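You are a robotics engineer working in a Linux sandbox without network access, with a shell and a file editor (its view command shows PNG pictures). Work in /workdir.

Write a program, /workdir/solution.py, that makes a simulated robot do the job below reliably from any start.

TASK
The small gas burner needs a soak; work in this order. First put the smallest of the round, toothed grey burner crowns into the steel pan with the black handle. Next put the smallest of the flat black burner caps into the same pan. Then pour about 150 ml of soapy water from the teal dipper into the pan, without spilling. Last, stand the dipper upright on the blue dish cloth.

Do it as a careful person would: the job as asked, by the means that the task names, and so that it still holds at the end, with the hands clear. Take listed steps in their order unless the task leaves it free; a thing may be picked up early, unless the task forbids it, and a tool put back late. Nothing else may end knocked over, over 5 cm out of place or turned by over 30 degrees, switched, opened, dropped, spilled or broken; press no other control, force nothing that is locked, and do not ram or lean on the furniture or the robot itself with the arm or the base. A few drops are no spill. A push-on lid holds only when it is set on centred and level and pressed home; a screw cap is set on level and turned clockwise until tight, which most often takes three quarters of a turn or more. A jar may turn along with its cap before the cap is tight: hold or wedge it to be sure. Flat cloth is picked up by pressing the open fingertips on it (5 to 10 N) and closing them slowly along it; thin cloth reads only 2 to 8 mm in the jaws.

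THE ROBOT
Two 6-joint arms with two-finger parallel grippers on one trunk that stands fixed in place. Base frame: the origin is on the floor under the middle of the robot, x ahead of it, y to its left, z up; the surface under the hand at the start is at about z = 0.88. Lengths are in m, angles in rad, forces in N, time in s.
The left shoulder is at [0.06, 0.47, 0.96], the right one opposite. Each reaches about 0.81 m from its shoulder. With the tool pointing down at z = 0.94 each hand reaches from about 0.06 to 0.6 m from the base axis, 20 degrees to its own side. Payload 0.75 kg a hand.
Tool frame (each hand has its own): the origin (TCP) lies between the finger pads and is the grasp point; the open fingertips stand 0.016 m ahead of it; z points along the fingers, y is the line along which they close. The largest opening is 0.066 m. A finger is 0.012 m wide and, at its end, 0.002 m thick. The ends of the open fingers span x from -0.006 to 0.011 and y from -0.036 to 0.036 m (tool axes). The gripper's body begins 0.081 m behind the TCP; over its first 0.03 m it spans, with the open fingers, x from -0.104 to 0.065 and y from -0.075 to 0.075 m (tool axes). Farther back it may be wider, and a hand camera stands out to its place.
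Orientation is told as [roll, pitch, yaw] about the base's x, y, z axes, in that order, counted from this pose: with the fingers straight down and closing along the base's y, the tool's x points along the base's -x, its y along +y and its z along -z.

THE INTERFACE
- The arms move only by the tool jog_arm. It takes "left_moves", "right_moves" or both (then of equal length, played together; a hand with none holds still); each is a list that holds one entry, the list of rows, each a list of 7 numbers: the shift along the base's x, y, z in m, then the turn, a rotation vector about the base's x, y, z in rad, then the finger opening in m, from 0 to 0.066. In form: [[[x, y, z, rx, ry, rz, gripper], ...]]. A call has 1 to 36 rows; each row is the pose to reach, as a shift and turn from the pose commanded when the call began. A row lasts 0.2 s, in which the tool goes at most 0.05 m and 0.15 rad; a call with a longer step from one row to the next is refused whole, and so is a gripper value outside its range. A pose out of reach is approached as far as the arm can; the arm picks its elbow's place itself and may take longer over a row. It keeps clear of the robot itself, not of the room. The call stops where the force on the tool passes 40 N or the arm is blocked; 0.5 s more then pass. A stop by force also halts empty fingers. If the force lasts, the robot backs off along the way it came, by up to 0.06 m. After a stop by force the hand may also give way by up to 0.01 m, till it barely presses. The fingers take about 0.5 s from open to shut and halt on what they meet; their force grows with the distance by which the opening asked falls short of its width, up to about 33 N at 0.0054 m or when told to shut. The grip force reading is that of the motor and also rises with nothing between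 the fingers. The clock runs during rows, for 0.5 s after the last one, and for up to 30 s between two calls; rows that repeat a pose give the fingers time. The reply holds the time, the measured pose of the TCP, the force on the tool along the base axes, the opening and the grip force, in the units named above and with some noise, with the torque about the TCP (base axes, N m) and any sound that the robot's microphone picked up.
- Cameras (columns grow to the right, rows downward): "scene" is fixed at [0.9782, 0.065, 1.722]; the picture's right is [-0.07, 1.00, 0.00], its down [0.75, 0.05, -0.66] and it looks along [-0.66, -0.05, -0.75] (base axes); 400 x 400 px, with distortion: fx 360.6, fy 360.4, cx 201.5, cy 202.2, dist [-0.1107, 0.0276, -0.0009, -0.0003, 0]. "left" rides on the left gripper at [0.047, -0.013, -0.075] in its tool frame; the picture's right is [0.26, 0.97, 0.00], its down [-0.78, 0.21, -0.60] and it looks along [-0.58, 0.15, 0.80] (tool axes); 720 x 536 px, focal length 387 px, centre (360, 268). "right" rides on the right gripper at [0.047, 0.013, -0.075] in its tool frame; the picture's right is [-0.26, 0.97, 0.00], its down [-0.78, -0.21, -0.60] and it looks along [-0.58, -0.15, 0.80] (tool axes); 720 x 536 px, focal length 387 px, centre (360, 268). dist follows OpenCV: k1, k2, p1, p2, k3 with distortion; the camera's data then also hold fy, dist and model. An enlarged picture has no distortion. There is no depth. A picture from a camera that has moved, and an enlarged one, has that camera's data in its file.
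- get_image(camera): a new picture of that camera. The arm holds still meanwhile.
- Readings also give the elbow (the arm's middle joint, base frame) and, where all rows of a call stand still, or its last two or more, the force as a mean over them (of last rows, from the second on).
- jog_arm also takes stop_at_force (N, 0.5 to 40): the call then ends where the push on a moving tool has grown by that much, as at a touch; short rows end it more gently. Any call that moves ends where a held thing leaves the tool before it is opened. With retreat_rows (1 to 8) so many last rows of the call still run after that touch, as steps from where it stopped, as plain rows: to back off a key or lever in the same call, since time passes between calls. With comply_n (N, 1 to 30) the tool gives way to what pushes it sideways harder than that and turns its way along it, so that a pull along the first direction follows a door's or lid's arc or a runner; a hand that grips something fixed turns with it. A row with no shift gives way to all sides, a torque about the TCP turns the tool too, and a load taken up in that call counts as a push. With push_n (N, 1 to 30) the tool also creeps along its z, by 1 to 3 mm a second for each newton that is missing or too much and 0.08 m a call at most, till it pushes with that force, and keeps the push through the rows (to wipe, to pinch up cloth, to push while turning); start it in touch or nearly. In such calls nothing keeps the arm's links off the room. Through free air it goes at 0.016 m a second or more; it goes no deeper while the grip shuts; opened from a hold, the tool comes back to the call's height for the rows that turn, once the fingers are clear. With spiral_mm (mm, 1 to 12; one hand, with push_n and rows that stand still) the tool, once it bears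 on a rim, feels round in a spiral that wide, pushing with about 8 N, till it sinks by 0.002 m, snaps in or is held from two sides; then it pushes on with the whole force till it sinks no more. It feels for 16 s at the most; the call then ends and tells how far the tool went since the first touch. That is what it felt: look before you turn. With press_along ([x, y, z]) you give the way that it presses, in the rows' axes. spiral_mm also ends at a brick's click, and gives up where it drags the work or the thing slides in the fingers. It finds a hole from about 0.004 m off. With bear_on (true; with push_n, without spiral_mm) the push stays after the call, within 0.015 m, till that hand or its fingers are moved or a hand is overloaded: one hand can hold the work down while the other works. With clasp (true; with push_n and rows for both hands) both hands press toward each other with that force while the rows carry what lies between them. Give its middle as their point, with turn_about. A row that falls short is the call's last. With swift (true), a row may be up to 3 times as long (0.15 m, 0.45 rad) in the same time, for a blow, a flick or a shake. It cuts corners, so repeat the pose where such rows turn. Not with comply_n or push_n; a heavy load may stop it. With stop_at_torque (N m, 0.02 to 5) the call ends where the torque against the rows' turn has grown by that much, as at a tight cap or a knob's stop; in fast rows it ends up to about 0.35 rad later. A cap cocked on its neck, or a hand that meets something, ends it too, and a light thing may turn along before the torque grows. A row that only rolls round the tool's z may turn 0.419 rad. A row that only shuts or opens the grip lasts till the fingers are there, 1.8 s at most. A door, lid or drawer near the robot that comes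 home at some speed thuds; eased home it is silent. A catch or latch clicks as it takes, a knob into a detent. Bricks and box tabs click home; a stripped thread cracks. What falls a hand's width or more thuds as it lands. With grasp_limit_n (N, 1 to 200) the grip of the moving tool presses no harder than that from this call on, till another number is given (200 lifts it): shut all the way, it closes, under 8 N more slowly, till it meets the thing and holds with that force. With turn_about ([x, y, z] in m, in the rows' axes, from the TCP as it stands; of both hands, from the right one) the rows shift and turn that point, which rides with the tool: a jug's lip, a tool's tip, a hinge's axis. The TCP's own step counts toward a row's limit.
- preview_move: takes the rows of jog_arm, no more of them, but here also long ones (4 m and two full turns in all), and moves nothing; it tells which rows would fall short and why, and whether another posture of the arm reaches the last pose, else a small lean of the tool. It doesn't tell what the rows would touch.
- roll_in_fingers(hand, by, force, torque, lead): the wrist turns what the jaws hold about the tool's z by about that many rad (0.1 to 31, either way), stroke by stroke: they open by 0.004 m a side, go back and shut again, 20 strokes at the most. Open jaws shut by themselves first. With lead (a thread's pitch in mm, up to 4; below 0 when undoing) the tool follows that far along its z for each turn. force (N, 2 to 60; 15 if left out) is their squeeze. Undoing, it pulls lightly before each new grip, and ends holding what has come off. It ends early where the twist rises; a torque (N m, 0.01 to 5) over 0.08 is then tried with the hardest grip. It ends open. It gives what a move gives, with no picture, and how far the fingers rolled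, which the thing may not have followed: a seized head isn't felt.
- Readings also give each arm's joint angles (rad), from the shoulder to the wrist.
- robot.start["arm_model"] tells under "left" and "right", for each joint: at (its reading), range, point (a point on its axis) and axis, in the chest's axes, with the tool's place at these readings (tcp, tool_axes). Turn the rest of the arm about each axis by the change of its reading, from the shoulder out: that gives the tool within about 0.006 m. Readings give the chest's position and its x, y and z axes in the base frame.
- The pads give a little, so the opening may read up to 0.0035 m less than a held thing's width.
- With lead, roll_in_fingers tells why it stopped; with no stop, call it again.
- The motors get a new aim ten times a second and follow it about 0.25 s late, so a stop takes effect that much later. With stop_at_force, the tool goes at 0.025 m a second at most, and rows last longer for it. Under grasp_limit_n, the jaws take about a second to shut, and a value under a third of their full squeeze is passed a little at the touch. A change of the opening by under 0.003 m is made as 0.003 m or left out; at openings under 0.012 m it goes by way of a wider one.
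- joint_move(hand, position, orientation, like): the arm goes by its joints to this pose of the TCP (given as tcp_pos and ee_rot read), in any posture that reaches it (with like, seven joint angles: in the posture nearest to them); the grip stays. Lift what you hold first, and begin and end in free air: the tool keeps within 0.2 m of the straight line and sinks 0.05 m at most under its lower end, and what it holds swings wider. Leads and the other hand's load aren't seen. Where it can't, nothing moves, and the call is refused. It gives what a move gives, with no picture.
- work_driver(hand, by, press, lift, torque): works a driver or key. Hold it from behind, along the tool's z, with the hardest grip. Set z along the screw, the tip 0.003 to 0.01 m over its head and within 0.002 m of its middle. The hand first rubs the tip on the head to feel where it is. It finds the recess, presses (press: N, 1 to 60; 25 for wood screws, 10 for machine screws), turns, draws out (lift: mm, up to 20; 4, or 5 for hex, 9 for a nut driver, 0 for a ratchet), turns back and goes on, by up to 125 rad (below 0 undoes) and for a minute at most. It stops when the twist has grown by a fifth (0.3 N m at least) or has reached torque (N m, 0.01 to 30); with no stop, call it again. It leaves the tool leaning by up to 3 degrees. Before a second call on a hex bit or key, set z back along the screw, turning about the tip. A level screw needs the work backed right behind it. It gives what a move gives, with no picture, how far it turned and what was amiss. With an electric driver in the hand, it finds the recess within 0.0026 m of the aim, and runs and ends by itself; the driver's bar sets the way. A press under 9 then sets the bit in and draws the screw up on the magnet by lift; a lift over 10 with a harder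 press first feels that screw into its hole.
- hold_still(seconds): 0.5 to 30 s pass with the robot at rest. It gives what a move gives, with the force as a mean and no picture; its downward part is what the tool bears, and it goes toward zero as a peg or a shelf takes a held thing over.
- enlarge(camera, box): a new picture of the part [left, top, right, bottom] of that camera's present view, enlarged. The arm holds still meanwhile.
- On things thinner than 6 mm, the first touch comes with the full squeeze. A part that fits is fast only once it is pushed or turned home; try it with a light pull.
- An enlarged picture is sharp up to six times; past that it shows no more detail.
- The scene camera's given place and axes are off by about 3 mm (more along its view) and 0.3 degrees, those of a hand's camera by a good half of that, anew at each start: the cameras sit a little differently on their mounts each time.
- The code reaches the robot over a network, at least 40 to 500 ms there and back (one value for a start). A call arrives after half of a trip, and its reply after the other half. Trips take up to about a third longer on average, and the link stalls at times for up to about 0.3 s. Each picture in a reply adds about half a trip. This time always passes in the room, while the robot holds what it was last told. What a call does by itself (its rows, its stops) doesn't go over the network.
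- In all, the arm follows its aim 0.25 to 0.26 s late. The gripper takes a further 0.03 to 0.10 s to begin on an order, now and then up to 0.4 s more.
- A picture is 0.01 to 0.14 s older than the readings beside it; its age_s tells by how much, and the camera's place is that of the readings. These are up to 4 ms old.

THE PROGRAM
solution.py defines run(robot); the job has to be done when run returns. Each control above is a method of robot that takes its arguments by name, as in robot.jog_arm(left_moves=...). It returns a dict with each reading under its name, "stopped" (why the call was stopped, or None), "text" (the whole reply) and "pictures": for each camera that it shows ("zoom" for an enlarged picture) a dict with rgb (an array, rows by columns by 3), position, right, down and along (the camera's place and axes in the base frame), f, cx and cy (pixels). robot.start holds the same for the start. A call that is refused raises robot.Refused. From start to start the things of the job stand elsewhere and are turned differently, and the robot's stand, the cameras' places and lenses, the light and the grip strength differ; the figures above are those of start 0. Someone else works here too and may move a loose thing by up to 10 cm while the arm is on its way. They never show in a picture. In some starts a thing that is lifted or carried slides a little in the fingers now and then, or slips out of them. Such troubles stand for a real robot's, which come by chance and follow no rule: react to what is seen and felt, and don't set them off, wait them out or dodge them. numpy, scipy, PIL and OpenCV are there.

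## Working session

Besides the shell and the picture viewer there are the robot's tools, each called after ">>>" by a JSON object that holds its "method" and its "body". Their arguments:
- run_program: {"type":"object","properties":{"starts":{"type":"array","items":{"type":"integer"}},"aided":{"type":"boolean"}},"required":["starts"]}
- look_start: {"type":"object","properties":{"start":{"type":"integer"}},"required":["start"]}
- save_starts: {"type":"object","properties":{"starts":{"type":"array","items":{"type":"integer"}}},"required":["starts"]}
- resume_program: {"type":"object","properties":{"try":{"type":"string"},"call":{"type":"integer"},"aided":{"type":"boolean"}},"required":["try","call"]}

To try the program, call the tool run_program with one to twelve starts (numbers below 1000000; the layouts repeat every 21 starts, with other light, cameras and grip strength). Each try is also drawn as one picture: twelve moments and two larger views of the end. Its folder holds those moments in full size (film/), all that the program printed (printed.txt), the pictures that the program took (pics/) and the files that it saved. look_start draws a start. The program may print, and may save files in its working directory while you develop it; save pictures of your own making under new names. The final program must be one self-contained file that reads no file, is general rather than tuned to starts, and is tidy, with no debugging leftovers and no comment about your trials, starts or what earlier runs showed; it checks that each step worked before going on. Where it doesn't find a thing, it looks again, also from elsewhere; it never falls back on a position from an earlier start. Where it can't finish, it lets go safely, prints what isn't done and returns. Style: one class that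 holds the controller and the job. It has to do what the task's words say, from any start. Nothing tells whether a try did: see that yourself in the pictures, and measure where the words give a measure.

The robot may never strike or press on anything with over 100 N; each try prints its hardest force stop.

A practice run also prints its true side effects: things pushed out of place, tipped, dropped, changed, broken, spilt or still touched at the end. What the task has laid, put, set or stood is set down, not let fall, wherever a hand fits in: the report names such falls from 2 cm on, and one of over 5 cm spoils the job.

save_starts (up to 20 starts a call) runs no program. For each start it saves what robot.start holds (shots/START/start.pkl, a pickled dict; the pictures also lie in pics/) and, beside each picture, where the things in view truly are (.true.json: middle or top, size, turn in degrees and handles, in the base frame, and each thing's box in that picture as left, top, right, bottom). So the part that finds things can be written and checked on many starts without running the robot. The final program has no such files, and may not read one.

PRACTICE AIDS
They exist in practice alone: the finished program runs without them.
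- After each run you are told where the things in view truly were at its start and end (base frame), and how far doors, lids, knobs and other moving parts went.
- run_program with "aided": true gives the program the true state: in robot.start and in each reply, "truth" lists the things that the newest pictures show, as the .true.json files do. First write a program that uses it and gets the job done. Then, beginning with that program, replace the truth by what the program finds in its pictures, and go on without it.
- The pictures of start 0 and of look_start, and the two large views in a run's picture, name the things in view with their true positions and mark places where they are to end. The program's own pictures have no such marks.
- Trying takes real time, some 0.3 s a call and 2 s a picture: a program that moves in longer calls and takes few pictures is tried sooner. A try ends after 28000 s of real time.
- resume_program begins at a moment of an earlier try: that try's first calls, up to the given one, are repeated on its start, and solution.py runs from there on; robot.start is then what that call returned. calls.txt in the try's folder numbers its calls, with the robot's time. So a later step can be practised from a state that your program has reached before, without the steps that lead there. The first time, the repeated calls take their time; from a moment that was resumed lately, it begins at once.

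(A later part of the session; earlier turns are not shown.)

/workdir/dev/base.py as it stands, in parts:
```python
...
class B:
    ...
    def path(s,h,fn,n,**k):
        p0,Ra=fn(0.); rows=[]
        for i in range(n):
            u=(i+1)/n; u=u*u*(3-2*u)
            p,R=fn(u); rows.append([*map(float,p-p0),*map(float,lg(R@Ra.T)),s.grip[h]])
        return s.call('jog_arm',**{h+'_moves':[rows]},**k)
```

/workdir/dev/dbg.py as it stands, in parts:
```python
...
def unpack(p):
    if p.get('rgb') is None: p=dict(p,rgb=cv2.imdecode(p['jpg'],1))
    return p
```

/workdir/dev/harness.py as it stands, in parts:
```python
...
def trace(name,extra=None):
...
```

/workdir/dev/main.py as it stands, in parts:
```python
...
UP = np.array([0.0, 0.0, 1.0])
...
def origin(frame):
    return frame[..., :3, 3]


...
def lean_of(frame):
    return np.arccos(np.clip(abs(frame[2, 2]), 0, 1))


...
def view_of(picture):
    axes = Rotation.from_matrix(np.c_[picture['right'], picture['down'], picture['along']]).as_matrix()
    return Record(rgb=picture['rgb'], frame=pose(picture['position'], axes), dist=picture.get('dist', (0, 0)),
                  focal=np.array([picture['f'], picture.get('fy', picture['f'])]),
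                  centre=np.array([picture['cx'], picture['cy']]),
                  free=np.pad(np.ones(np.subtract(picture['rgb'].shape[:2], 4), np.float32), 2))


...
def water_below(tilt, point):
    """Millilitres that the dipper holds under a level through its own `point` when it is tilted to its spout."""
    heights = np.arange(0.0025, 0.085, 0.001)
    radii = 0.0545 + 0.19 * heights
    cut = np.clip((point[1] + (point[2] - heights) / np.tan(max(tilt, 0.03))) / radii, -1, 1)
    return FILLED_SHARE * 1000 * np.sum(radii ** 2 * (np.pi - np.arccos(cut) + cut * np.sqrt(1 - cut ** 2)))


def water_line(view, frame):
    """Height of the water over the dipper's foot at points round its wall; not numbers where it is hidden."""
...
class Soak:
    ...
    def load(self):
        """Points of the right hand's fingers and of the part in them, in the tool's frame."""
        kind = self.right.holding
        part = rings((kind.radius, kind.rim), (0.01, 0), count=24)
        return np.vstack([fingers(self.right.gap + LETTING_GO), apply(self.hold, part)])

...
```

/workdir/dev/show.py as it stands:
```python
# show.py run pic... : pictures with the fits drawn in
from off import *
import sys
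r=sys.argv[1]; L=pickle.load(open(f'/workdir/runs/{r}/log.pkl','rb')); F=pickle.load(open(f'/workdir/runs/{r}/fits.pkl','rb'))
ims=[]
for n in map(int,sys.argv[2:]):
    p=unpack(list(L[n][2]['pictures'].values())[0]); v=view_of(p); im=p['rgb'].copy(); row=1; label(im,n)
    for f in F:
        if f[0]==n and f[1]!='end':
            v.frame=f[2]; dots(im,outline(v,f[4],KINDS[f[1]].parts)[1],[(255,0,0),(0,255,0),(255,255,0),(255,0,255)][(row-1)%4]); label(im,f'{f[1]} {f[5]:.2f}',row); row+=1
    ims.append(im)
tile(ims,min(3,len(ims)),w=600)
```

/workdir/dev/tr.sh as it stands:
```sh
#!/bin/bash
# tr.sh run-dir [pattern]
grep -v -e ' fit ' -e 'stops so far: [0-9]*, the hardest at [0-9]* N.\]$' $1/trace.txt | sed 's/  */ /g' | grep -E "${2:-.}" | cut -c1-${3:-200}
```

View /tmp/m1.png

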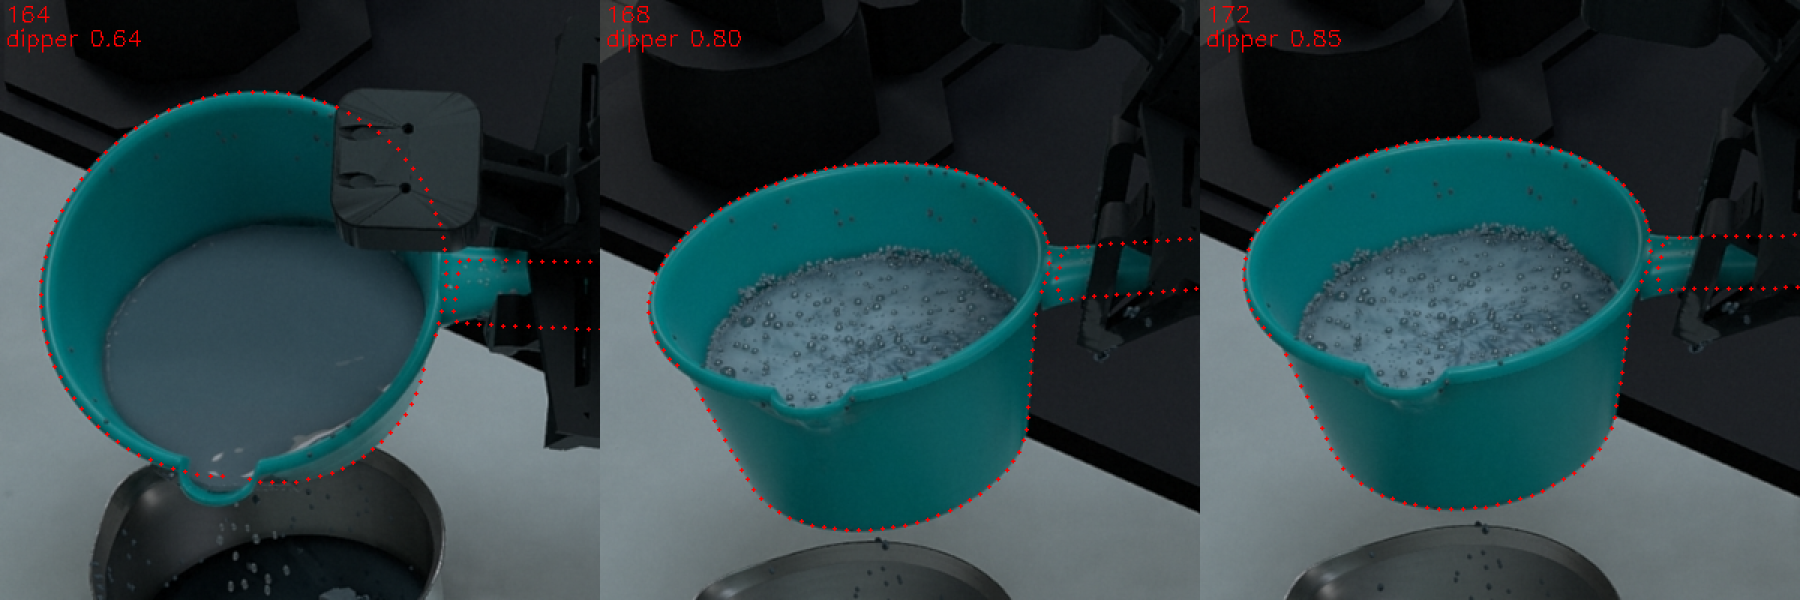

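```bash
cd /workdir; ls runs/022_start55 runs/020_start55; for d in 017_start40 020_start55 021_start55 021_start52; do echo == $d; cat runs/$d/printed.txt | tail -5; dev/tr.sh runs/$d 'grip\(right, 0\)|!!|left the tool|lies_in' 200; done; tail -3 runs/022_start55/calls.txt
```

```text
runs/020_start55:
calls.txt
film
film.png
fits.pkl
jogs.pkl
log.pkl
pics
printed.txt
solution.py
trace.txt

runs/022_start55:
calls.txt
film
film.png
fits.pkl
jogs.pkl
log.pkl
pics
printed.txt
solution.py
trace.txt
== 017_start40
Trying again: the pan is not where it was.
Trying again: the pan is not where it was.
Trying again: the pan is not where it was.
Trying again: the pan is not where it was.
Gave up, as the pan is not where it was; 0 ml were poured. Not done: put the cap into the pan, pour the water, stand the dipper on the cloth.
 [36-36 t66 c0.0] grip(right, 0) -> None gap 0.0464 F [-5.6, -4.3, 4.0] z 0.8999
 [51-55 t106 c0.6] lies_in_pan(crown) -> True err [ -5.6 -16.1 -2.7] yaw -2.3 true rel [-12. 32. 5.] tilt 0 pan [ 0.44 -0.01 0.88]
 [70-70 t133 c0.0] grip(right, 0) -> None gap 0.0526 F [-3.8, -2.4, 5.2] z 0.8932
 >> 74 stopped in row 23 (right hand): the held thing left the tool; the commanded pose is now the measured one ['stopped in row 23 (right hand): the held thing left the tool; the commanded pose is no
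 [73-74 t149] travel(right, <[ 0.4464 -0.0373 1.0278] y5 l21.5>) !! the cap slipped out of the hand
 [72-74 t149] set_in_pan(cap) !! the cap slipped out of the hand
[56-74 t149] put_in_pan(cap) !! the cap slipped out of the hand
 [75-85 t172 c1.6] lies_in_pan(cap) -> False true rel [ 47. -89. 0.] tilt 180 pan [ 0.44 -0.01 0.88]
 [105-105 t211 c0.0] grip(right, 0) -> None gap 0.0526 F [-0.2, -1.9, 9.1] z 0.8950
 [107-110 t223] set_in_pan(cap) !! the pan is not where it was
[75-110 t223] put_in_pan(cap) !! the pan is not where it was
 [111-114 t228] set_in_pan(cap) !! the pan is not where it was
[111-114 t228] put_in_pan(cap) !! the pan is not where it was
 [115-118 t231] set_in_pan(cap) !! the pan is not where it was
[115-118 t231] put_in_pan(cap) !! the pan is not where it was
 [119-122 t235] set_in_pan(cap) !! the pan is not where it was
[119-122 t235] put_in_pan(cap) !! the pan is not where it was
 [123-126 t239] set_in_pan(cap) !! the pan is not where it was
[123-126 t239] put_in_pan(cap) !! the pan is not where it was
== 020_start55
Trying again: the cap slipped out of the hand.
Done; about 151 ml were poured.
 [34-34 t61 c0.0] grip(right, 0) -> None gap 0.0465 F [4.0, 1.5, 8.7] z 0.9003
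 [48-52 t103 c0.5] lies_in_pan(crown) -> True err [-9. 9.9 -1. ] yaw 0.0 true rel [-13. 24. 5.] tilt 0 pan [ 0.44 -0.06 0.88]
 [64-64 t124 c0.0] grip(right, 0) -> None gap 0.0525 F [-5.6, -4.0, 7.0] z 0.8949
 >> 74 stopped in row 8 (right hand): the held thing left the tool; the commanded pose is now the measured one ['stopped in row 8 (right hand): the held thing left the tool; the commanded pose is now 
 [74-74 t146] move(right, <[ 0.4489 -0.064 0.9361] y-42 l17.2>, 0.4, 0.002) !! the cap slipped out of the hand
 [66-74 t146] set_in_pan(cap) !! the cap slipped out of the hand
[53-74 t146] put_in_pan(cap) !! the cap slipped out of the hand
 [76-79 t158 c0.4] lies_in_pan(cap) -> True err [-4.9 8.1 -0.7] yaw -0.0 true rel [ 13. -26. 5.] tilt 0 pan [ 0.44 -0.06 0.88]
== 021_start55
crown the crown is not where it was 54.4
cap the cap slipped out of the hand 117.3
[23-31 t54] pick(crown) !! the crown is not where it was
 [44-44 t77 c0.0] grip(right, 0) -> None gap 0.0525 F [0.4, 0.1, 12.3] z 0.8961
 >> 71 stopped in row 5 (right hand): the held thing left the tool; the commanded pose is now the measured one ['stopped in row 5 (right hand): the held thing left the tool; the commanded pose is now 
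[71-71 t117] move(right, <[ 0.4231 -0.3191 1.0107] y165 l0.4>, 0.6) !! the cap slipped out of the hand
== 021_start52
crown kept
cap the cap slipped out of the hand 162.4
 [37-37 t70 c0.0] grip(right, 0) -> None gap 0.0464 F [-0.3, 3.2, 6.8] z 0.9024
 [86-86 t159 c0.0] grip(right, 0) -> None gap 0.0525 F [5.7, 0.4, 16.7] z 0.8953
 >> 87 stopped in row 11 (right hand): the held thing left the tool; the commanded pose is now the measured one ['stopped in row 11 (right hand): the held thing left the tool; the commanded pose is no
 [87-87 t162] move(right, <[ 0.3371 -0.2795 0.9853] y-150 l0.2>, 0.6) !! the cap slipped out of the hand
[73-87 t162] pick(cap) !! the cap slipped out of the hand
187 404.2 s enlarge
188 404.6 s get_image
189 405.0 s enlarge
```

```bash
cd /workdir; cat dev/slide.py | head -40; cat dev/off.py; sed -n 1,30p dev/creep.py
```

```text
from off import *
import sys,glob
for d in sorted(sum([glob.glob(f'/workdir/runs/{p}*') for p in sys.argv[1:]],[])):
    L=pickle.load(open(d+'/log.pkl','rb'))
    for part,arm,lo,hi in (('small burner crown','right',.04,.048),('small burner cap','right',.0521,.0532),('water dipper','left',.012,.025)):
        rows=[];t0=None
        for n,(name,k,o) in enumerate(L):
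            T={t['name']:t for t in o.get('truth',[])}
            if name=='jog_arm' and part in T and lo<o[arm+'_finger_gap']<hi and o[arm+'_grip_force']>10:
                R=Rotation.from_euler('xyz',o[arm+'_ee_rot']).as_matrix()@TOOL_DOWN
                c=np.array(T[part]['handles'][0] if arm=='left' else T[part]['centre'])
                rows.append((c-o[arm+'_tcp_pos'])@R*1000)
        if rows: print(d[-11:],part[-5:],' '.join(f'{r[2]:.0f}' for r in rows), '| x',' '.join(f'{r[0]:.0f}' for r in rows[::(3 if arm=="left" else 1)]))
from dbg import *
import main as M
from main import *
class Fake:
    def __init__(s,st): s.start=st
def soak(k):
    st,T=shot(k); s=Soak(Fake(st))
    for n in ('pan','dipper'): s.places[n]=standing(*T[n])
    return s,T
from off import *
import re,sys
for r in sys.argv[1:]:
    L=pickle.load(open(f'/workdir/runs/{r}/log.pkl','rb'))
    for part in ('crown','cap'):
        rows=[]
        for l in open(f'/workdir/runs/{r}/trace.txt'):
            if l.startswith('PIC '+part):
                _,_,n,t,g=l.split(); im=unpack(L[int(n)][2]['pictures']['right'])['rgb'].mean(2)
                sub=im[40:330,290:430]; m=(sub<0.45*np.percentile(im[40:330],85))
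                m=cv2.morphologyEx(m.astype(np.uint8),cv2.MORPH_CLOSE,np.ones((15,15))); c,lab,st,_=cv2.connectedComponentsWithStats(m); k=1+np.argmax(st[1:,4]); y=np.nonzero(lab==k)[0]
                rows.append(f'{y.mean():.1f}/{len(y)/140:.1f}')
        print(r,part,' '.join(rows))
```

```bash
cd /workdir; cat > dev/jumps.py <<'EOF'
import re,sys,glob
for d in sorted(sum([glob.glob(f'/workdir/runs/{p}*') for p in sys.argv[1:]],[])):
    out=[];prev=None
    for l in open(d+'/trace.txt'):
        m=re.search(r'\[(\d+)-(\d+) t(\d+).*\] (bring|watch_dipper)\(.* y(-?\d+) l([\d.]+)>.*true tilt (\d+) yaw (\S+) foot \[([\d.]+), ([\d.]+)\] low ([\d.]+).*gap (\S+)',l)
        if not m: continue
        n,kind,lean,tt,foot,gap=m[2],m[4],float(m[6]),float(m[7]),float(m[9]),float(m[12])
        if prev and (abs(gap-prev)>0.0006 or (kind=='bring' and abs(lean-tt)>2.4)): out.append(f'lean {lean} true {tt} gap {prev}->{gap}')
        prev=gap
    print(d[-11:],out)
EOF
python3 dev/jumps.py 017 020 022
```

```text
017_start37 []
017_start40 []
017_start42 []
017_start44 []
017_start46 []
017_start48 ['lean 0.1 true 3.0 gap 0.0189->0.0195']
020_start40 []
020_start49 ['lean 1.1 true 4.0 gap 0.0186->0.0189', 'lean 0.5 true 2.0 gap 0.0189->0.0197']
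020_start50 []
020_start51 []
020_start52 ['lean 0.3 true 5.0 gap 0.018->0.0191']
020_start53 ['lean 0.3 true 3.0 gap 0.0186->0.0186']
020_start54 []
020_start55 ['lean 17.4 true 16.0 gap 0.0187->0.0198', 'lean 0.1 true 2.0 gap 0.0198->0.0205']
022_start40 ['lean 0.7 true 7.0 gap 0.0187->0.0207', 'lean 24.9 true 23.0 gap 0.0207->0.0215']
022_start48 ['lean 0.3 true 3.0 gap 0.0191->0.0195']
022_start51 []
022_start52 ['lean 24.1 true 20.0 gap 0.0183->0.0183']
022_start55 ['lean 25.2 true 24.0 gap 0.0187->0.02', 'lean 0.2 true 3.0 gap 0.02->0.02', 'lean 0.1 true 3.0 gap 0.02->0.0208']
022_start57 []
```

View /workdir/runs/022_start52/film.png

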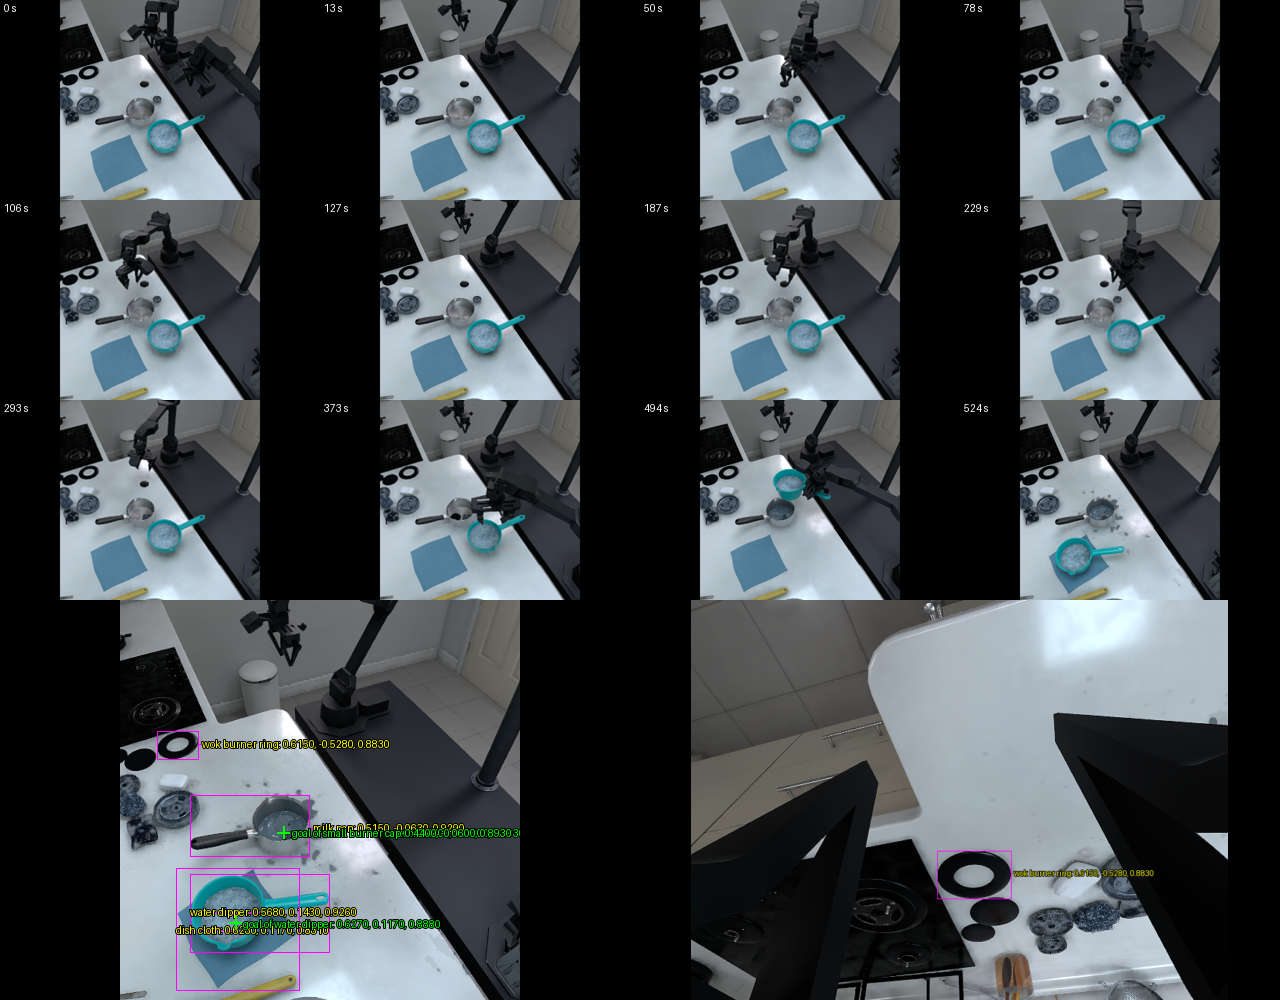

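```bash
cd /workdir; ls runs/022_start52/film runs/022_start52/pics | tail -30; dev/tr.sh runs/022_start52 '.' 200 | sed -n '/216-217/,$p'; cd dev; python3 show.py 022_start52 215 218 221 233; cp /tmp/m.png /tmp/m1.png
```

```text
240_zoom.json
240_zoom.png
243_zoom.json
243_zoom.png
246_zoom.json
246_zoom.png
251_zoom.json
251_zoom.png
254_zoom.json
254_zoom.png
256_zoom.json
256_zoom.png
257_scene.json
257_scene.png
260_scene.json
260_scene.png
261_zoom.json
261_zoom.png
263_zoom.json
263_zoom.png
265_zoom.json
265_zoom.png
267_zoom.json
267_zoom.png
271_zoom.json
271_zoom.png
272_scene.json
272_scene.png
273_zoom.json
273_zoom.png
 [216-217 t494 c0.1] gauge() -> 427.8 poured 140 held_back 117
[150-217 t494 c4.9] pour() -> None 
 [218-218 t494 c0.1] see_cloth() -> [0.628 0.11 0.88 ] true [0.628 0.113 0.88 ]
 [219-218 t494 c0.0] plan_standing([0.628 0.11 0.88 ]) -> <[0.628 0.11 0.88 ] y150 l0.0> 
 [219-220 t504 c0.1] bring([..], 0.6) -> None D <[0.6273 0.1095 0.9298] y150 l0.4> tiltxy [-0.4 -0.1] true tilt 1 yaw 151.0 foot [0.928, 1.021] low 0.9294 dH [ 4.2 -3.1 -0.2] gap 0.0186
 [219-220 t504 c0.2] carry(<[0.628 0.11 0.93 ] y150 l0.0>) -> None D <[0.6273 0.1095 0.9298] y150 l0.4> tiltxy [-0.4 -0.1] true tilt 1 yaw 151.0 foot [0.928, 1.021] low 0.9294 dH [ 4.2 -3.1 -0.2] gap 
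 [221-221 t504 c0.1] see_cloth() -> [0.63 0.112 0.88 ] true [0.628 0.113 0.88 ]
 [222-222 t504 c0.1] watch_dipper() -> view D <[0.6242 0.1132 0.9274] y149 l0.2> tiltxy [-0.2 -0.2] true tilt 1 yaw 151.0 foot [0.927, 1.021] low 0.9272 dH [ 1.8 1.1 -2. ] gap 0.0186
 [223-223 t506 c0.0] move(left, <[0.545 0.1501 0.9594] y153 l30.1>, 0.3, 0.004) -> None miss [-0.5 -2. 0.2] [ 0. 0. -0.5] F [3.7, -0.7, 3.1] m 0.65
 [224-224 t506 c0.1] watch_dipper() -> view D <[0.6274 0.1076 0.8995] y150 l0.3> tiltxy [ 0.2 -0.2] true tilt 1 yaw 151.0 foot [0.9, 0.994] low 0.8992 dH [ 1. 0.6 -1.1] gap 0.0186
 [225-225 t509 c0.0] move(left, <[0.5448 0.1503 0.9459] y153 l30.3>, 0.3, 0.004) -> None miss [ 0.4 1.9 -2. ] [0.1 0.2 0.2] F [3.7, -3.3, 0.9] m 0.64
 [226-226 t509 c0.1] watch_dipper() -> view D <[0.6282 0.1118 0.8833] y149 l0.2> tiltxy [0.2 0.1] true tilt 1 yaw 152.0 foot [0.884, 0.978] low 0.8831 dH [ 2.5 2.8 -1.2] gap 0.0186
 [227-227 t511 c0.0] move(left, <[0.5443 0.1493 0.9392] y154 l30.2>, 0.12) -> None miss [-1.1 -2.4 1.7] [-0.1 0. -0.3] F [2.6, -1.2, 2.0] m 0.64
 [228-228 t511 c0.1] watch_dipper() -> view D <[0.627 0.1078 0.8806] y150 l0.1> tiltxy [0. 0.1] true tilt 1 yaw 152.0 foot [0.881, 0.974] low 0.8805 dH [ 2.5 2.9 -1.3] gap 0.0186
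 [229-229 t513 c0.0] grip(left, 0.066) -> None gap 0.0658 F [6.8, -4.3, 4.3] z 0.9416
 [230-230 t517 c0.0] move(left, <[0.5023 0.1748 1.0274] y154 l30.9>, 0.5) -> None miss [-0.1 -0.6 15.5] [-0.9 -1. 0.2] F [16.2, -10.4, 2.5] m 0.89
 [222-230 t517 c0.4] set_down(<[0.628 0.11 0.88 ] y150 l0.0>) -> None 
 [231-231 t523 c0.0] travel(left, <[0.26 0.4699 1.13 ] y180 l0.0>) -> None miss [0.3 7.7 9.7] [ 0.3 -1.1 1.4] F [9.1, -1.5, 5.2] m 0.26
 [232-232 t523 c0.1] look_for(dipper, [0.627 0.1078 0.88 ], 0.02) -> True err [-0.6 -3.1 -1. ] yaw 160.5
 [232-232 t523 c0.1] find(dipper) -> None 
 [233-233 t523 c0.1] see_cloth() -> [0.628 0.116 0.88 ] true [0.628 0.117 0.88 ]
[218-233 t523 c1.0] stand_dipper() -> None 
```

View /tmp/m1.png

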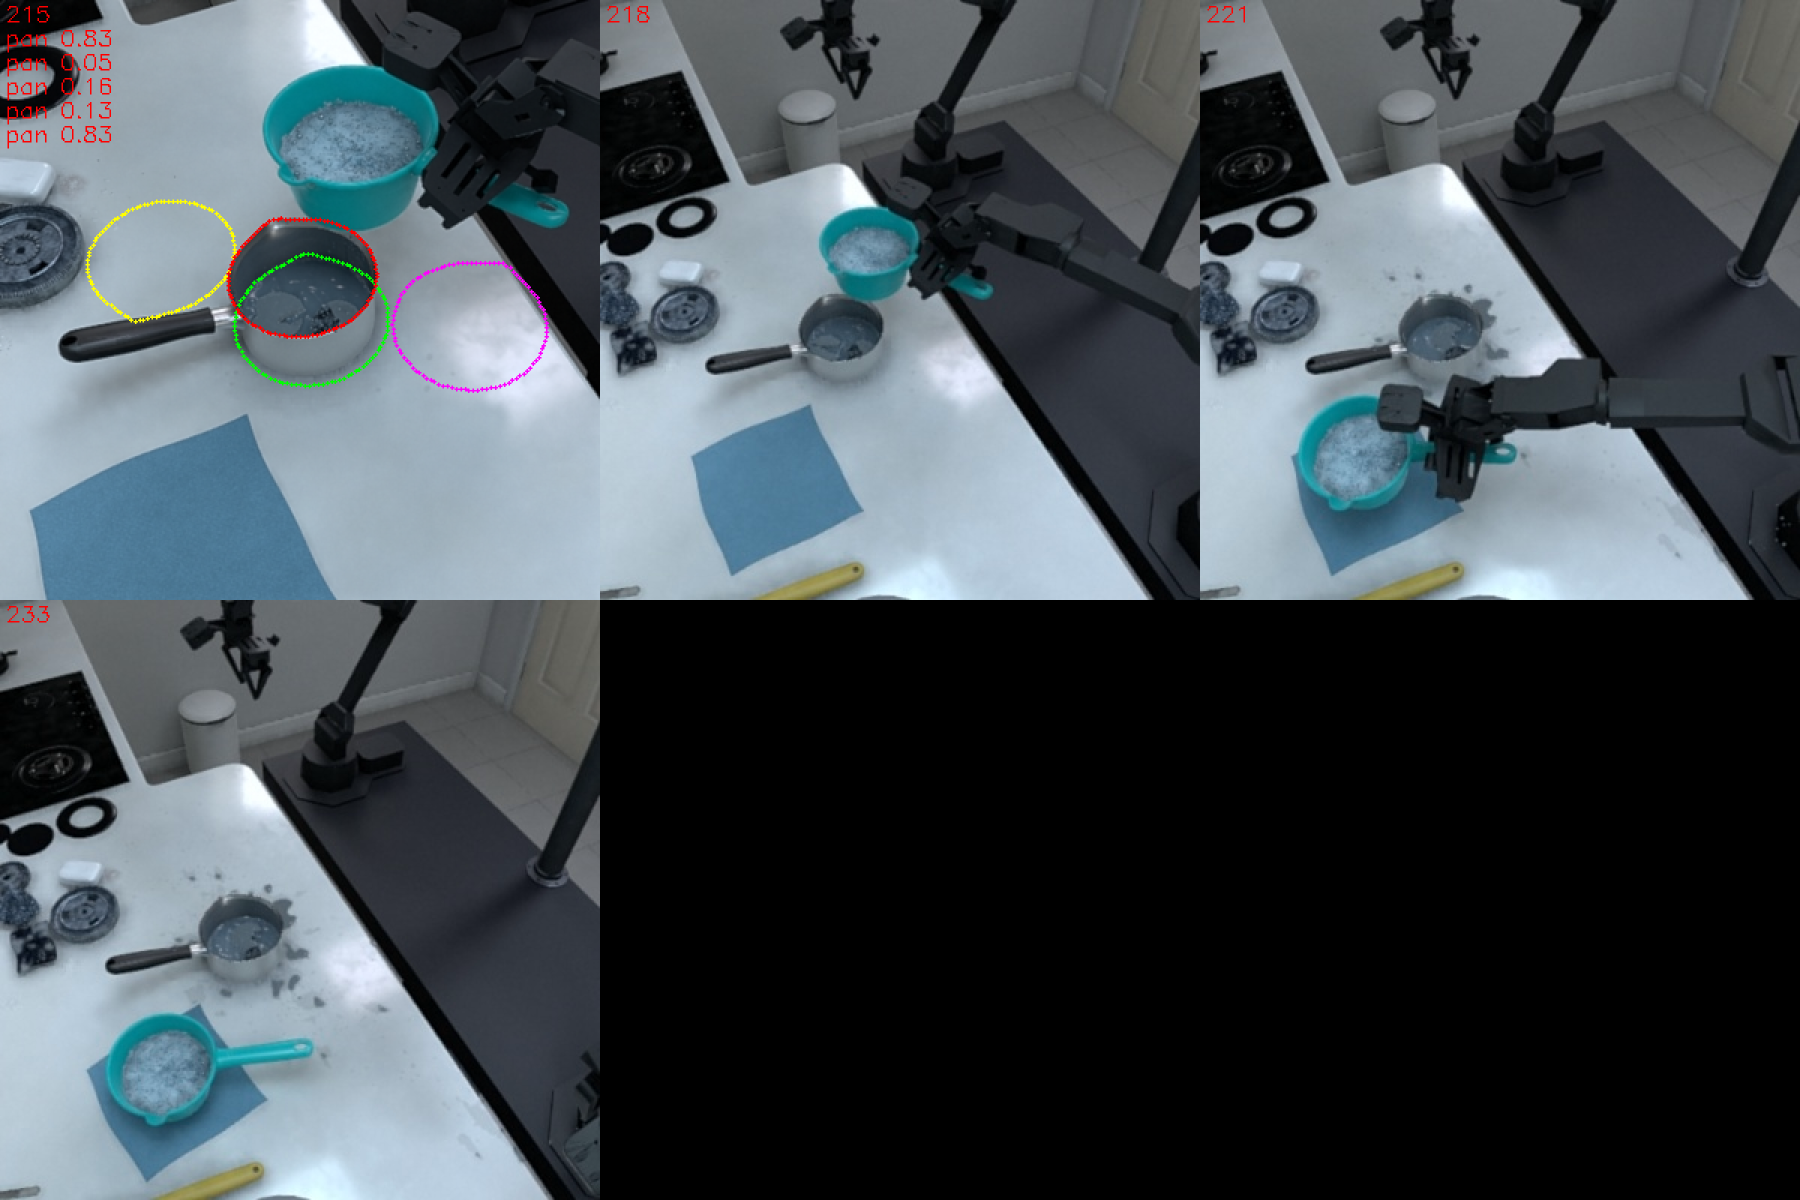

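```bash
cd /workdir/dev; cat > t19.py <<'EOF'
from off import *
import sys
r=sys.argv[1]
L=pickle.load(open(f'/workdir/runs/{r}/log.pkl','rb')); F=pickle.load(open(f'/workdir/runs/{r}/fits.pkl','rb'))
for f in F:
    if f[1]=='dipper' and f[0]>=int(sys.argv[2]) and f[5]>0.5 and 'zoom' in L[f[0]][2]['pictures'] and lean_of(f[4])<0.05:
        v=view_of(unpack(L[f[0]][2]['pictures']['zoom'])); v.frame=f[2]
        line=water_line(v,f[4]); print(f[0],origin(f[4]).round(3),np.isfinite(line).sum(),water_below(0,UP*np.nanpercentile(line,30)).round())
for n in map(int,sys.argv[3:]):
    name,k,o=L[n]; print(n,o['text'][:900]); 
    if 'left_moves' in k: print(np.array(k['left_moves'][0]).round(4))
EOF
python3 t19.py 022_start52 195 219 220;  python3 show.py 022_start52 217 222 234; cp /tmp/m.png /tmp/m1.png
```

```text
196 [ 0.367 -0.108  1.   ] 70 454.0
200 [ 0.37  -0.105  1.001] 70 453.0
212 [ 0.367 -0.108  1.003] 69 430.0
217 [ 0.367 -0.103  1.   ] 70 428.0
222 [0.624 0.113 0.927] 58 424.0
224 [0.627 0.108 0.899] 58 422.0
226 [0.628 0.112 0.883] 60 423.0
228 [0.627 0.108 0.881] 59 422.0
232 [0.627 0.114 0.88 ] 70 427.0
232 [0.627 0.114 0.88 ] 70 427.0
219 time_s: 498.9
left_tcp_pos: [0.4609, 0.0944, 1.0524]
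left_ee_rot: [-0.007, -0.503, -0.71]
left_force: [-14.9, 13.6, -11.5]
left_mean force: [-15.6, 13.36, -12.0]
left_torque: [0.02, 0.11, 0.07]
left_finger_gap: 0.0186
left_grip_force: 21.1
left_joint angles: [0.757, 0.328, 0.0, 1.234, -0.017, 1.079, 0.049]
left_elbow: [0.171, 0.3652, 1.2248]
right_tcp_pos: [0.2523, -0.4621, 1.1281]
right_ee_rot: [-0.007, -0.035, -0.049]
right_force: [0.1, 0.6, 0.8]
right_mean force: [0.23, -0.04, -0.2]
right_torque: [0.01, -0.04, -0.01]
right_finger_gap: 0.0658
right_grip_force: 0.1
right_joint angles: [0.051, -0.541, 0.0, 1.841, -0.01, 1.808, 0.096]
right_elbow: [-0.0429, -0.4749, 1.2481]
left joints allow a turn about the tool's z of: [2.967, -2.967]
chest position: [-0.0001, -0.0001, 0.9601]
chest axes: [[1.0, 0.0, -0.0001], [0.0, 1.0, 0.0], [0.0001, 0.0, 1.0]]
[[ 0.0006  0.0005  0.0001  0.0017 -0.0015  0.0019  0.    ]
 [ 0.0071  0.0049  0.      0.0018 -0.0014  0.0161  0.    ]
 [ 0.0135  0.0077  0.0013 -0.0088 -0.0071  0.0284  0.    ]
 [ 0.0205  0.0138  0.0012 -0.0088 -0.0071  0.0453  0.    ]
 [ 0.0289  0.0212  0.0011 -0.0088 -0.0072  0.0655  0.    ]
 [ 0.0387  0.0293  0.0011 -0.0087 -0.0073  0.0885  0.    ]
 [ 0.0491  0.0383  0.001  -0.0087 -0.0074  0.1135  0.    ]
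 [ 0.0603  0.0475  0.001  -0.0086 -0.0076  0.14    0.    ]
 [ 0.0717  0.0571  0.0009 -0.0085 -0.0077  0.1672  0.    ]
 [ 0.0832  0.0665  0.0009 -0.0083 -0.0078  0.1944  0.    ]
 [ 0.0945  0.0757  0.0009 -0.0082 -0.0079  0.221   0.    ]
 [ 0.1052  0.0844  0.0009 -0.0081 -0.008   0.2464  0.    ]
 [ 0.1193  0.0878 -0.0189  0.0258  0.0153  0.2702  0.    ]
 [ 0.128   0.095  -0.0189  0.0257  0.0156  0.2908  0.    ]
 [ 0.1354  0.1008 -0.0189  0.0255  0.0158  0.308   0.    ]
 [ 0.1411  0.1052 -0.0189  0.0254  0.016   0.3212  0.    ]
 [ 0.1448  0.108  -0.0189  0.0253  0.0161  0.3296  0.    ]
 [ 0.146   0.1091 -0.0189  0.0253  0.0162  0.3326  0.    ]
 [ 0.146   0.1091 -0.0189  0.0253  0.0162  0.3326  0.    ]
 [ 0.146   0.1091 -0.0189  0.0253  0.0162  0.3326  0.    ]]
220 time_s: 503.5
left_tcp_pos: [0.5421, 0.1588, 0.9821]
left_ee_rot: [-0.007, -0.511, -0.527]
left_force: [1.4, -1.6, 2.5]
left_mean force: [2.14, -1.44, 2.65]
left_torque: [0.34, 0.72, 0.06]
left_finger_gap: 0.0186
left_grip_force: 20.6
left_joint angles: [0.579, 0.436, 0.0, 1.306, -0.023, 0.89, 0.058]
left_elbow: [0.211, 0.371, 1.2068]
right_tcp_pos: [0.2523, -0.4621, 1.1281]
right_ee_rot: [-0.007, -0.035, -0.049]
right_force: [0.7, 0.1, -0.5]
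right_mean force: [0.11, 0.59, 0.11]
right_torque: [-0.01, 0.0, -0.01]
right_finger_gap: 0.0658
right_grip_force: 0.0
right_joint angles: [0.051, -0.541, 0.0, 1.841, -0.01, 1.808, 0.096]
right_elbow: [-0.0429, -0.4749, 1.2481]
left joints allow a turn about the tool's z of: [2.967, -2.967]
chest position: [-0.0001, -0.0001, 0.9601]
chest axes: [[1.0, 0.0, -0.0001], [0.0, 1.0, 0.0], [0.0001, 0.0, 1.0]]
[[-0.0092  0.002   0.02   -0.0295 -0.0303 -0.0077  0.    ]
 [ 0.0024  0.0016  0.0015 -0.0093 -0.0098  0.0067  0.    ]
 [ 0.0066  0.0076  0.0002 -0.001  -0.0012  0.0205  0.    ]
 [ 0.0142  0.0131  0.0002 -0.001  -0.0012  0.0378  0.    ]
 [ 0.0231  0.0199  0.0002 -0.0011 -0.0013  0.0585  0.    ]
 [ 0.0332  0.0278  0.0002 -0.0012 -0.0013  0.082   0.    ]
 [ 0.0443  0.0359  0.0002 -0.0013 -0.0014  0.1076  0.    ]
 [ 0.0559  0.0448  0.0002 -0.0014 -0.0015  0.1346  0.    ]
 [ 0.068   0.0535  0.0002 -0.0016 -0.0016  0.1623  0.    ]
 [ 0.0799  0.0624  0.0001 -0.0019 -0.0018  0.19    0.    ]
 [ 0.0828  0.0653 -0.0159  0.0021  0.0028  0.1951  0.    ]
 [ 0.0826  0.065  -0.0296  0.0022  0.0028  0.1918  0.    ]
 [ 0.0824  0.0648 -0.0423  0.0022  0.003   0.1889  0.    ]
 [ 0.0822  0.0645 -0.0534  0.0022  0.0031  0.1864  0.    ]
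 [ 0.0821  0.0643 -0.0627  0.0021  0.0033  0.1843  0.    ]
 [ 0.082   0.0642 -0.0698  0.0036  0.0023  0.1794  0.    ]
 [ 0.0819  0.0641 -0.0744  0.0036  0.0024  0.1784  0.    ]
 [ 0.0818  0.0641 -0.076   0.0035  0.0025  0.1781  0.    ]
 [ 0.0818  0.0641 -0.076   0.0035  0.0025  0.1781  0.    ]
 [ 0.0818  0.0641 -0.076   0.0035  0.0025  0.1781  0.    ]]
```

View /tmp/m1.png

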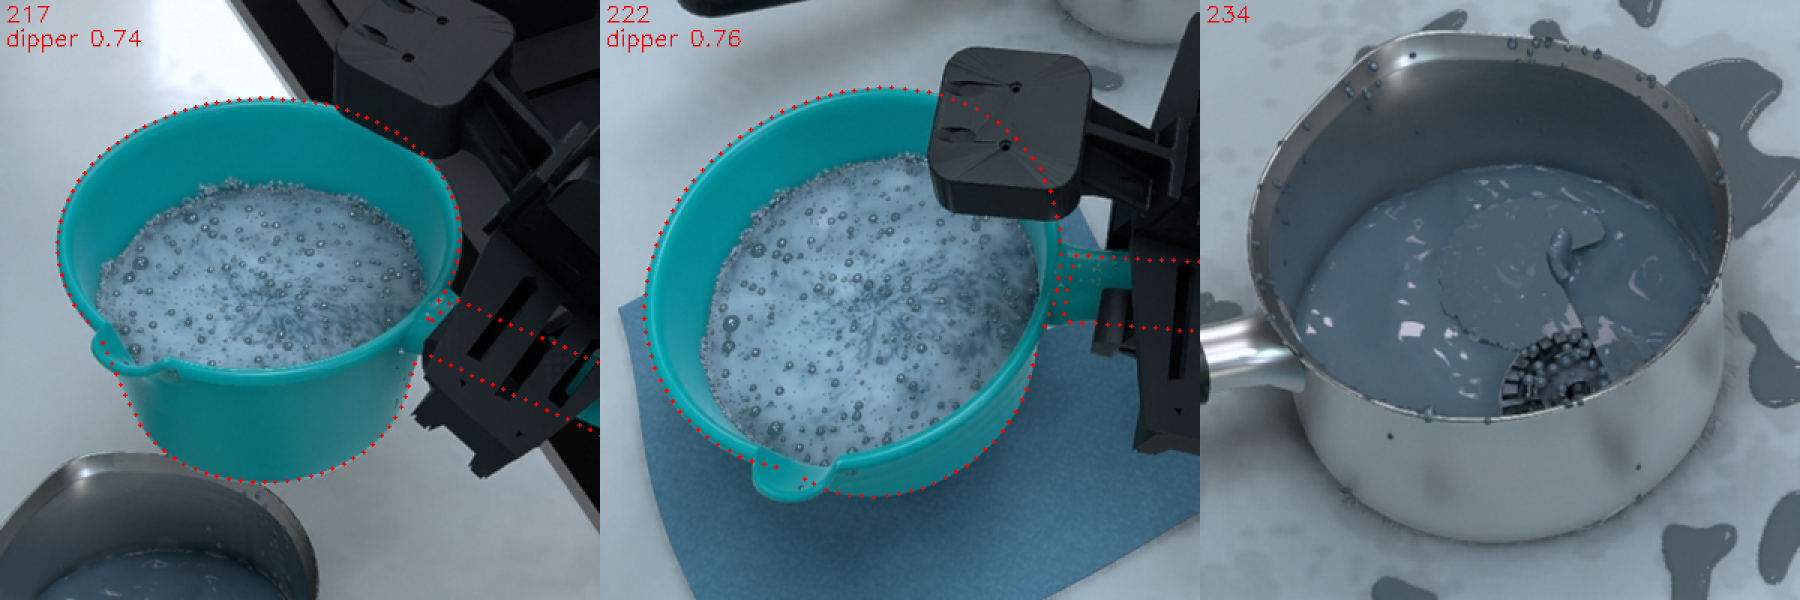

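```bash
cd /workdir/dev; cat > t20.py <<'EOF'
from off import *
import sys
for r in sys.argv[1:]:
    print('==',r)
    L=pickle.load(open(f'/workdir/runs/{r}/log.pkl','rb')); last={}
    for n,(name,k,o) in enumerate(L):
        for t in o.get('truth',[]):
            if t['name'] in('milk pan','small burner crown','small burner cap'):
                v=(tuple(t['centre']),t.get('yaw'),t.get('tilt'))
                held=o.get('right_grip_force',0)>10
                if last.get(t['name'])!=v and not (held and t['name']!='milk pan'): print(n,name,round(o.get('time_s',0)),t['name'],v)
                last[t['name']]=v
        for l in o.get('text','').split('\n'):
            if any(w in l for w in('sound','heard','thud','click','splash')): print(n,l)
EOF
python3 t20.py 022_start52 022_start55
```

```text
== 022_start52
0 start 0 small burner crown ((0.321, -0.123, 0.89), -122.0, 0)
0 start 0 milk pan ((0.515, -0.064, 0.929), 0.0, 0)
0 start 0 small burner cap ((0.334, -0.273, 0.882), -5.0, 0)
116 jog_arm 270 small burner crown ((0.422, -0.028, 0.895), 10.0, 0)
116 jog_arm 270 milk pan ((0.515, -0.063, 0.929), 0.0, 0)
117 jog_arm 275 small burner crown ((0.422, -0.029, 0.895), 10.0, 0)
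138 enlarge 0 small burner cap ((0.389, -0.213, 0.914), 105.0, 5)
143 jog_arm 327 small burner cap ((0.469, -0.066, 0.887), 117.0, 0)
219 jog_arm 499 small burner crown ((0.43, -0.024, 0.895), 1.0, 0)
219 jog_arm 499 small burner cap ((0.425, -0.077, 0.887), -134.0, 0)
== 022_start55
0 start 0 small burner crown ((0.356, -0.269, 0.89), -80.0, 0)
0 start 0 milk pan ((0.515, -0.063, 0.929), 0.0, 0)
0 start 0 small burner cap ((0.464, -0.287, 0.882), -53.0, 0)
46 jog_arm 86 small burner crown ((0.427, -0.036, 0.895), -152.0, 0)
146 jog_arm 316 small burner cap ((0.464, -0.073, 0.887), 147.0, 0)
```

```bash
cd /workdir/dev; cat > t21.py <<'EOF'
from off import *
import sys,glob,os
for d in sorted(glob.glob('/workdir/runs/0[12]*')):
    if not os.path.exists(d+'/log.pkl'): continue
    L=pickle.load(open(d+'/log.pkl','rb')); last={}
    for n,(name,k,o) in enumerate(L):
        if 'right_grip_force' in o and o['right_grip_force']>10: last.pop('small burner crown',0); last.pop('small burner cap',0); continue
        for t in o.get('truth',[]):
            if t['name'] in('milk pan','small burner crown','small burner cap','dish cloth'):
                v=np.r_[t['centre'],t.get('yaw') or 0]; p=last.get(t['name'])
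                if p is not None and norm((v-p)[:2])>0.012: print(d[-11:],n,t['name'],p,'->',v,'dist',norm((v-p)[:2]).round(3))
                last[t['name']]=v
EOF
python3 t21.py
```

```text
013_start12 99 milk pan [   0.354   -0.122    0.929 -152.   ] -> [   0.409   -0.097    0.929 -147.   ] dist 0.06
013_start12 100 milk pan [   0.409   -0.097    0.929 -147.   ] -> [   0.555    0.011    0.929 -142.   ] dist 0.182
013_start12 100 dish cloth [0.628 0.063 0.881 0.   ] -> [0.704 0.139 0.884 0.   ] dist 0.107
015_start45 29 small burner crown [   0.26    -0.129    0.89  -133.   ] -> [   0.3     -0.056    0.89  -132.   ] dist 0.083
015_start45 85 milk pan [ 0.513 -0.065  0.929  0.   ] -> [ 0.514 -0.077  0.929 -5.   ] dist 0.012
015_start46 56 milk pan [   0.353   -0.044    0.929 -170.   ] -> [   0.373   -0.062    0.929 -166.   ] dist 0.027
015_start46 94 milk pan [   0.372   -0.067    0.929 -166.   ] -> [   0.406   -0.084    0.929 -173.   ] dist 0.038
016_start12 65 milk pan [   0.354   -0.112    0.929 -146.   ] -> [   0.364   -0.123    0.929 -148.   ] dist 0.015
016_start20 83 milk pan [ 0.471 -0.065  0.929  6.   ] -> [ 0.483 -0.072  0.929  7.   ] dist 0.014
016_start20 116 milk pan [ 0.493 -0.083  0.929  8.   ] -> [ 0.482 -0.074  0.929  8.   ] dist 0.014
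017_start37 139 small burner cap [ 0.468  0.008  0.887 98.   ] -> [  0.443   0.005   0.895 100.   ] dist 0.025
017_start44 63 small burner cap [  0.443  -0.236   0.882 179.   ] -> [  0.467  -0.173   0.882 179.   ] dist 0.067
020_start40 173 small burner cap [ 0.438  0.027  0.887 45.   ] -> [ 0.448  0.005  0.895 31.   ] dist 0.024
020_start49 27 small burner crown [   0.27    -0.095    0.89  -129.   ] -> [   0.286   -0.177    0.89  -130.   ] dist 0.084
021_start55 30 small burner crown [  0.356  -0.269   0.89  -80.   ] -> [  0.402  -0.213   0.89  -77.   ] dist 0.072
022_start52 219 small burner cap [  0.469  -0.066   0.887 117.   ] -> [   0.425   -0.077    0.887 -134.   ] dist 0.045
```

```bash
cd /workdir/dev; python3 show.py 022_start55 105 155 161 164 170 189; cp /tmp/m.png /tmp/m1.png; python3 t19.py 022_start55 135
```

```text
140 [ 0.368 -0.095  1.008] 69 560.0
152 [ 0.365 -0.096  1.003] 69 440.0
157 [ 0.365 -0.097  1.005] 69 442.0
172 [ 0.366 -0.093  0.998] 70 408.0
177 [0.62  0.125 0.919] 70 408.0
179 [0.625 0.12  0.899] 69 413.0
181 [0.627 0.118 0.886] 69 412.0
183 [0.626 0.122 0.88 ] 69 412.0
187 [0.627 0.122 0.88 ] 69 405.0
187 [0.627 0.122 0.88 ] 69 405.0
```

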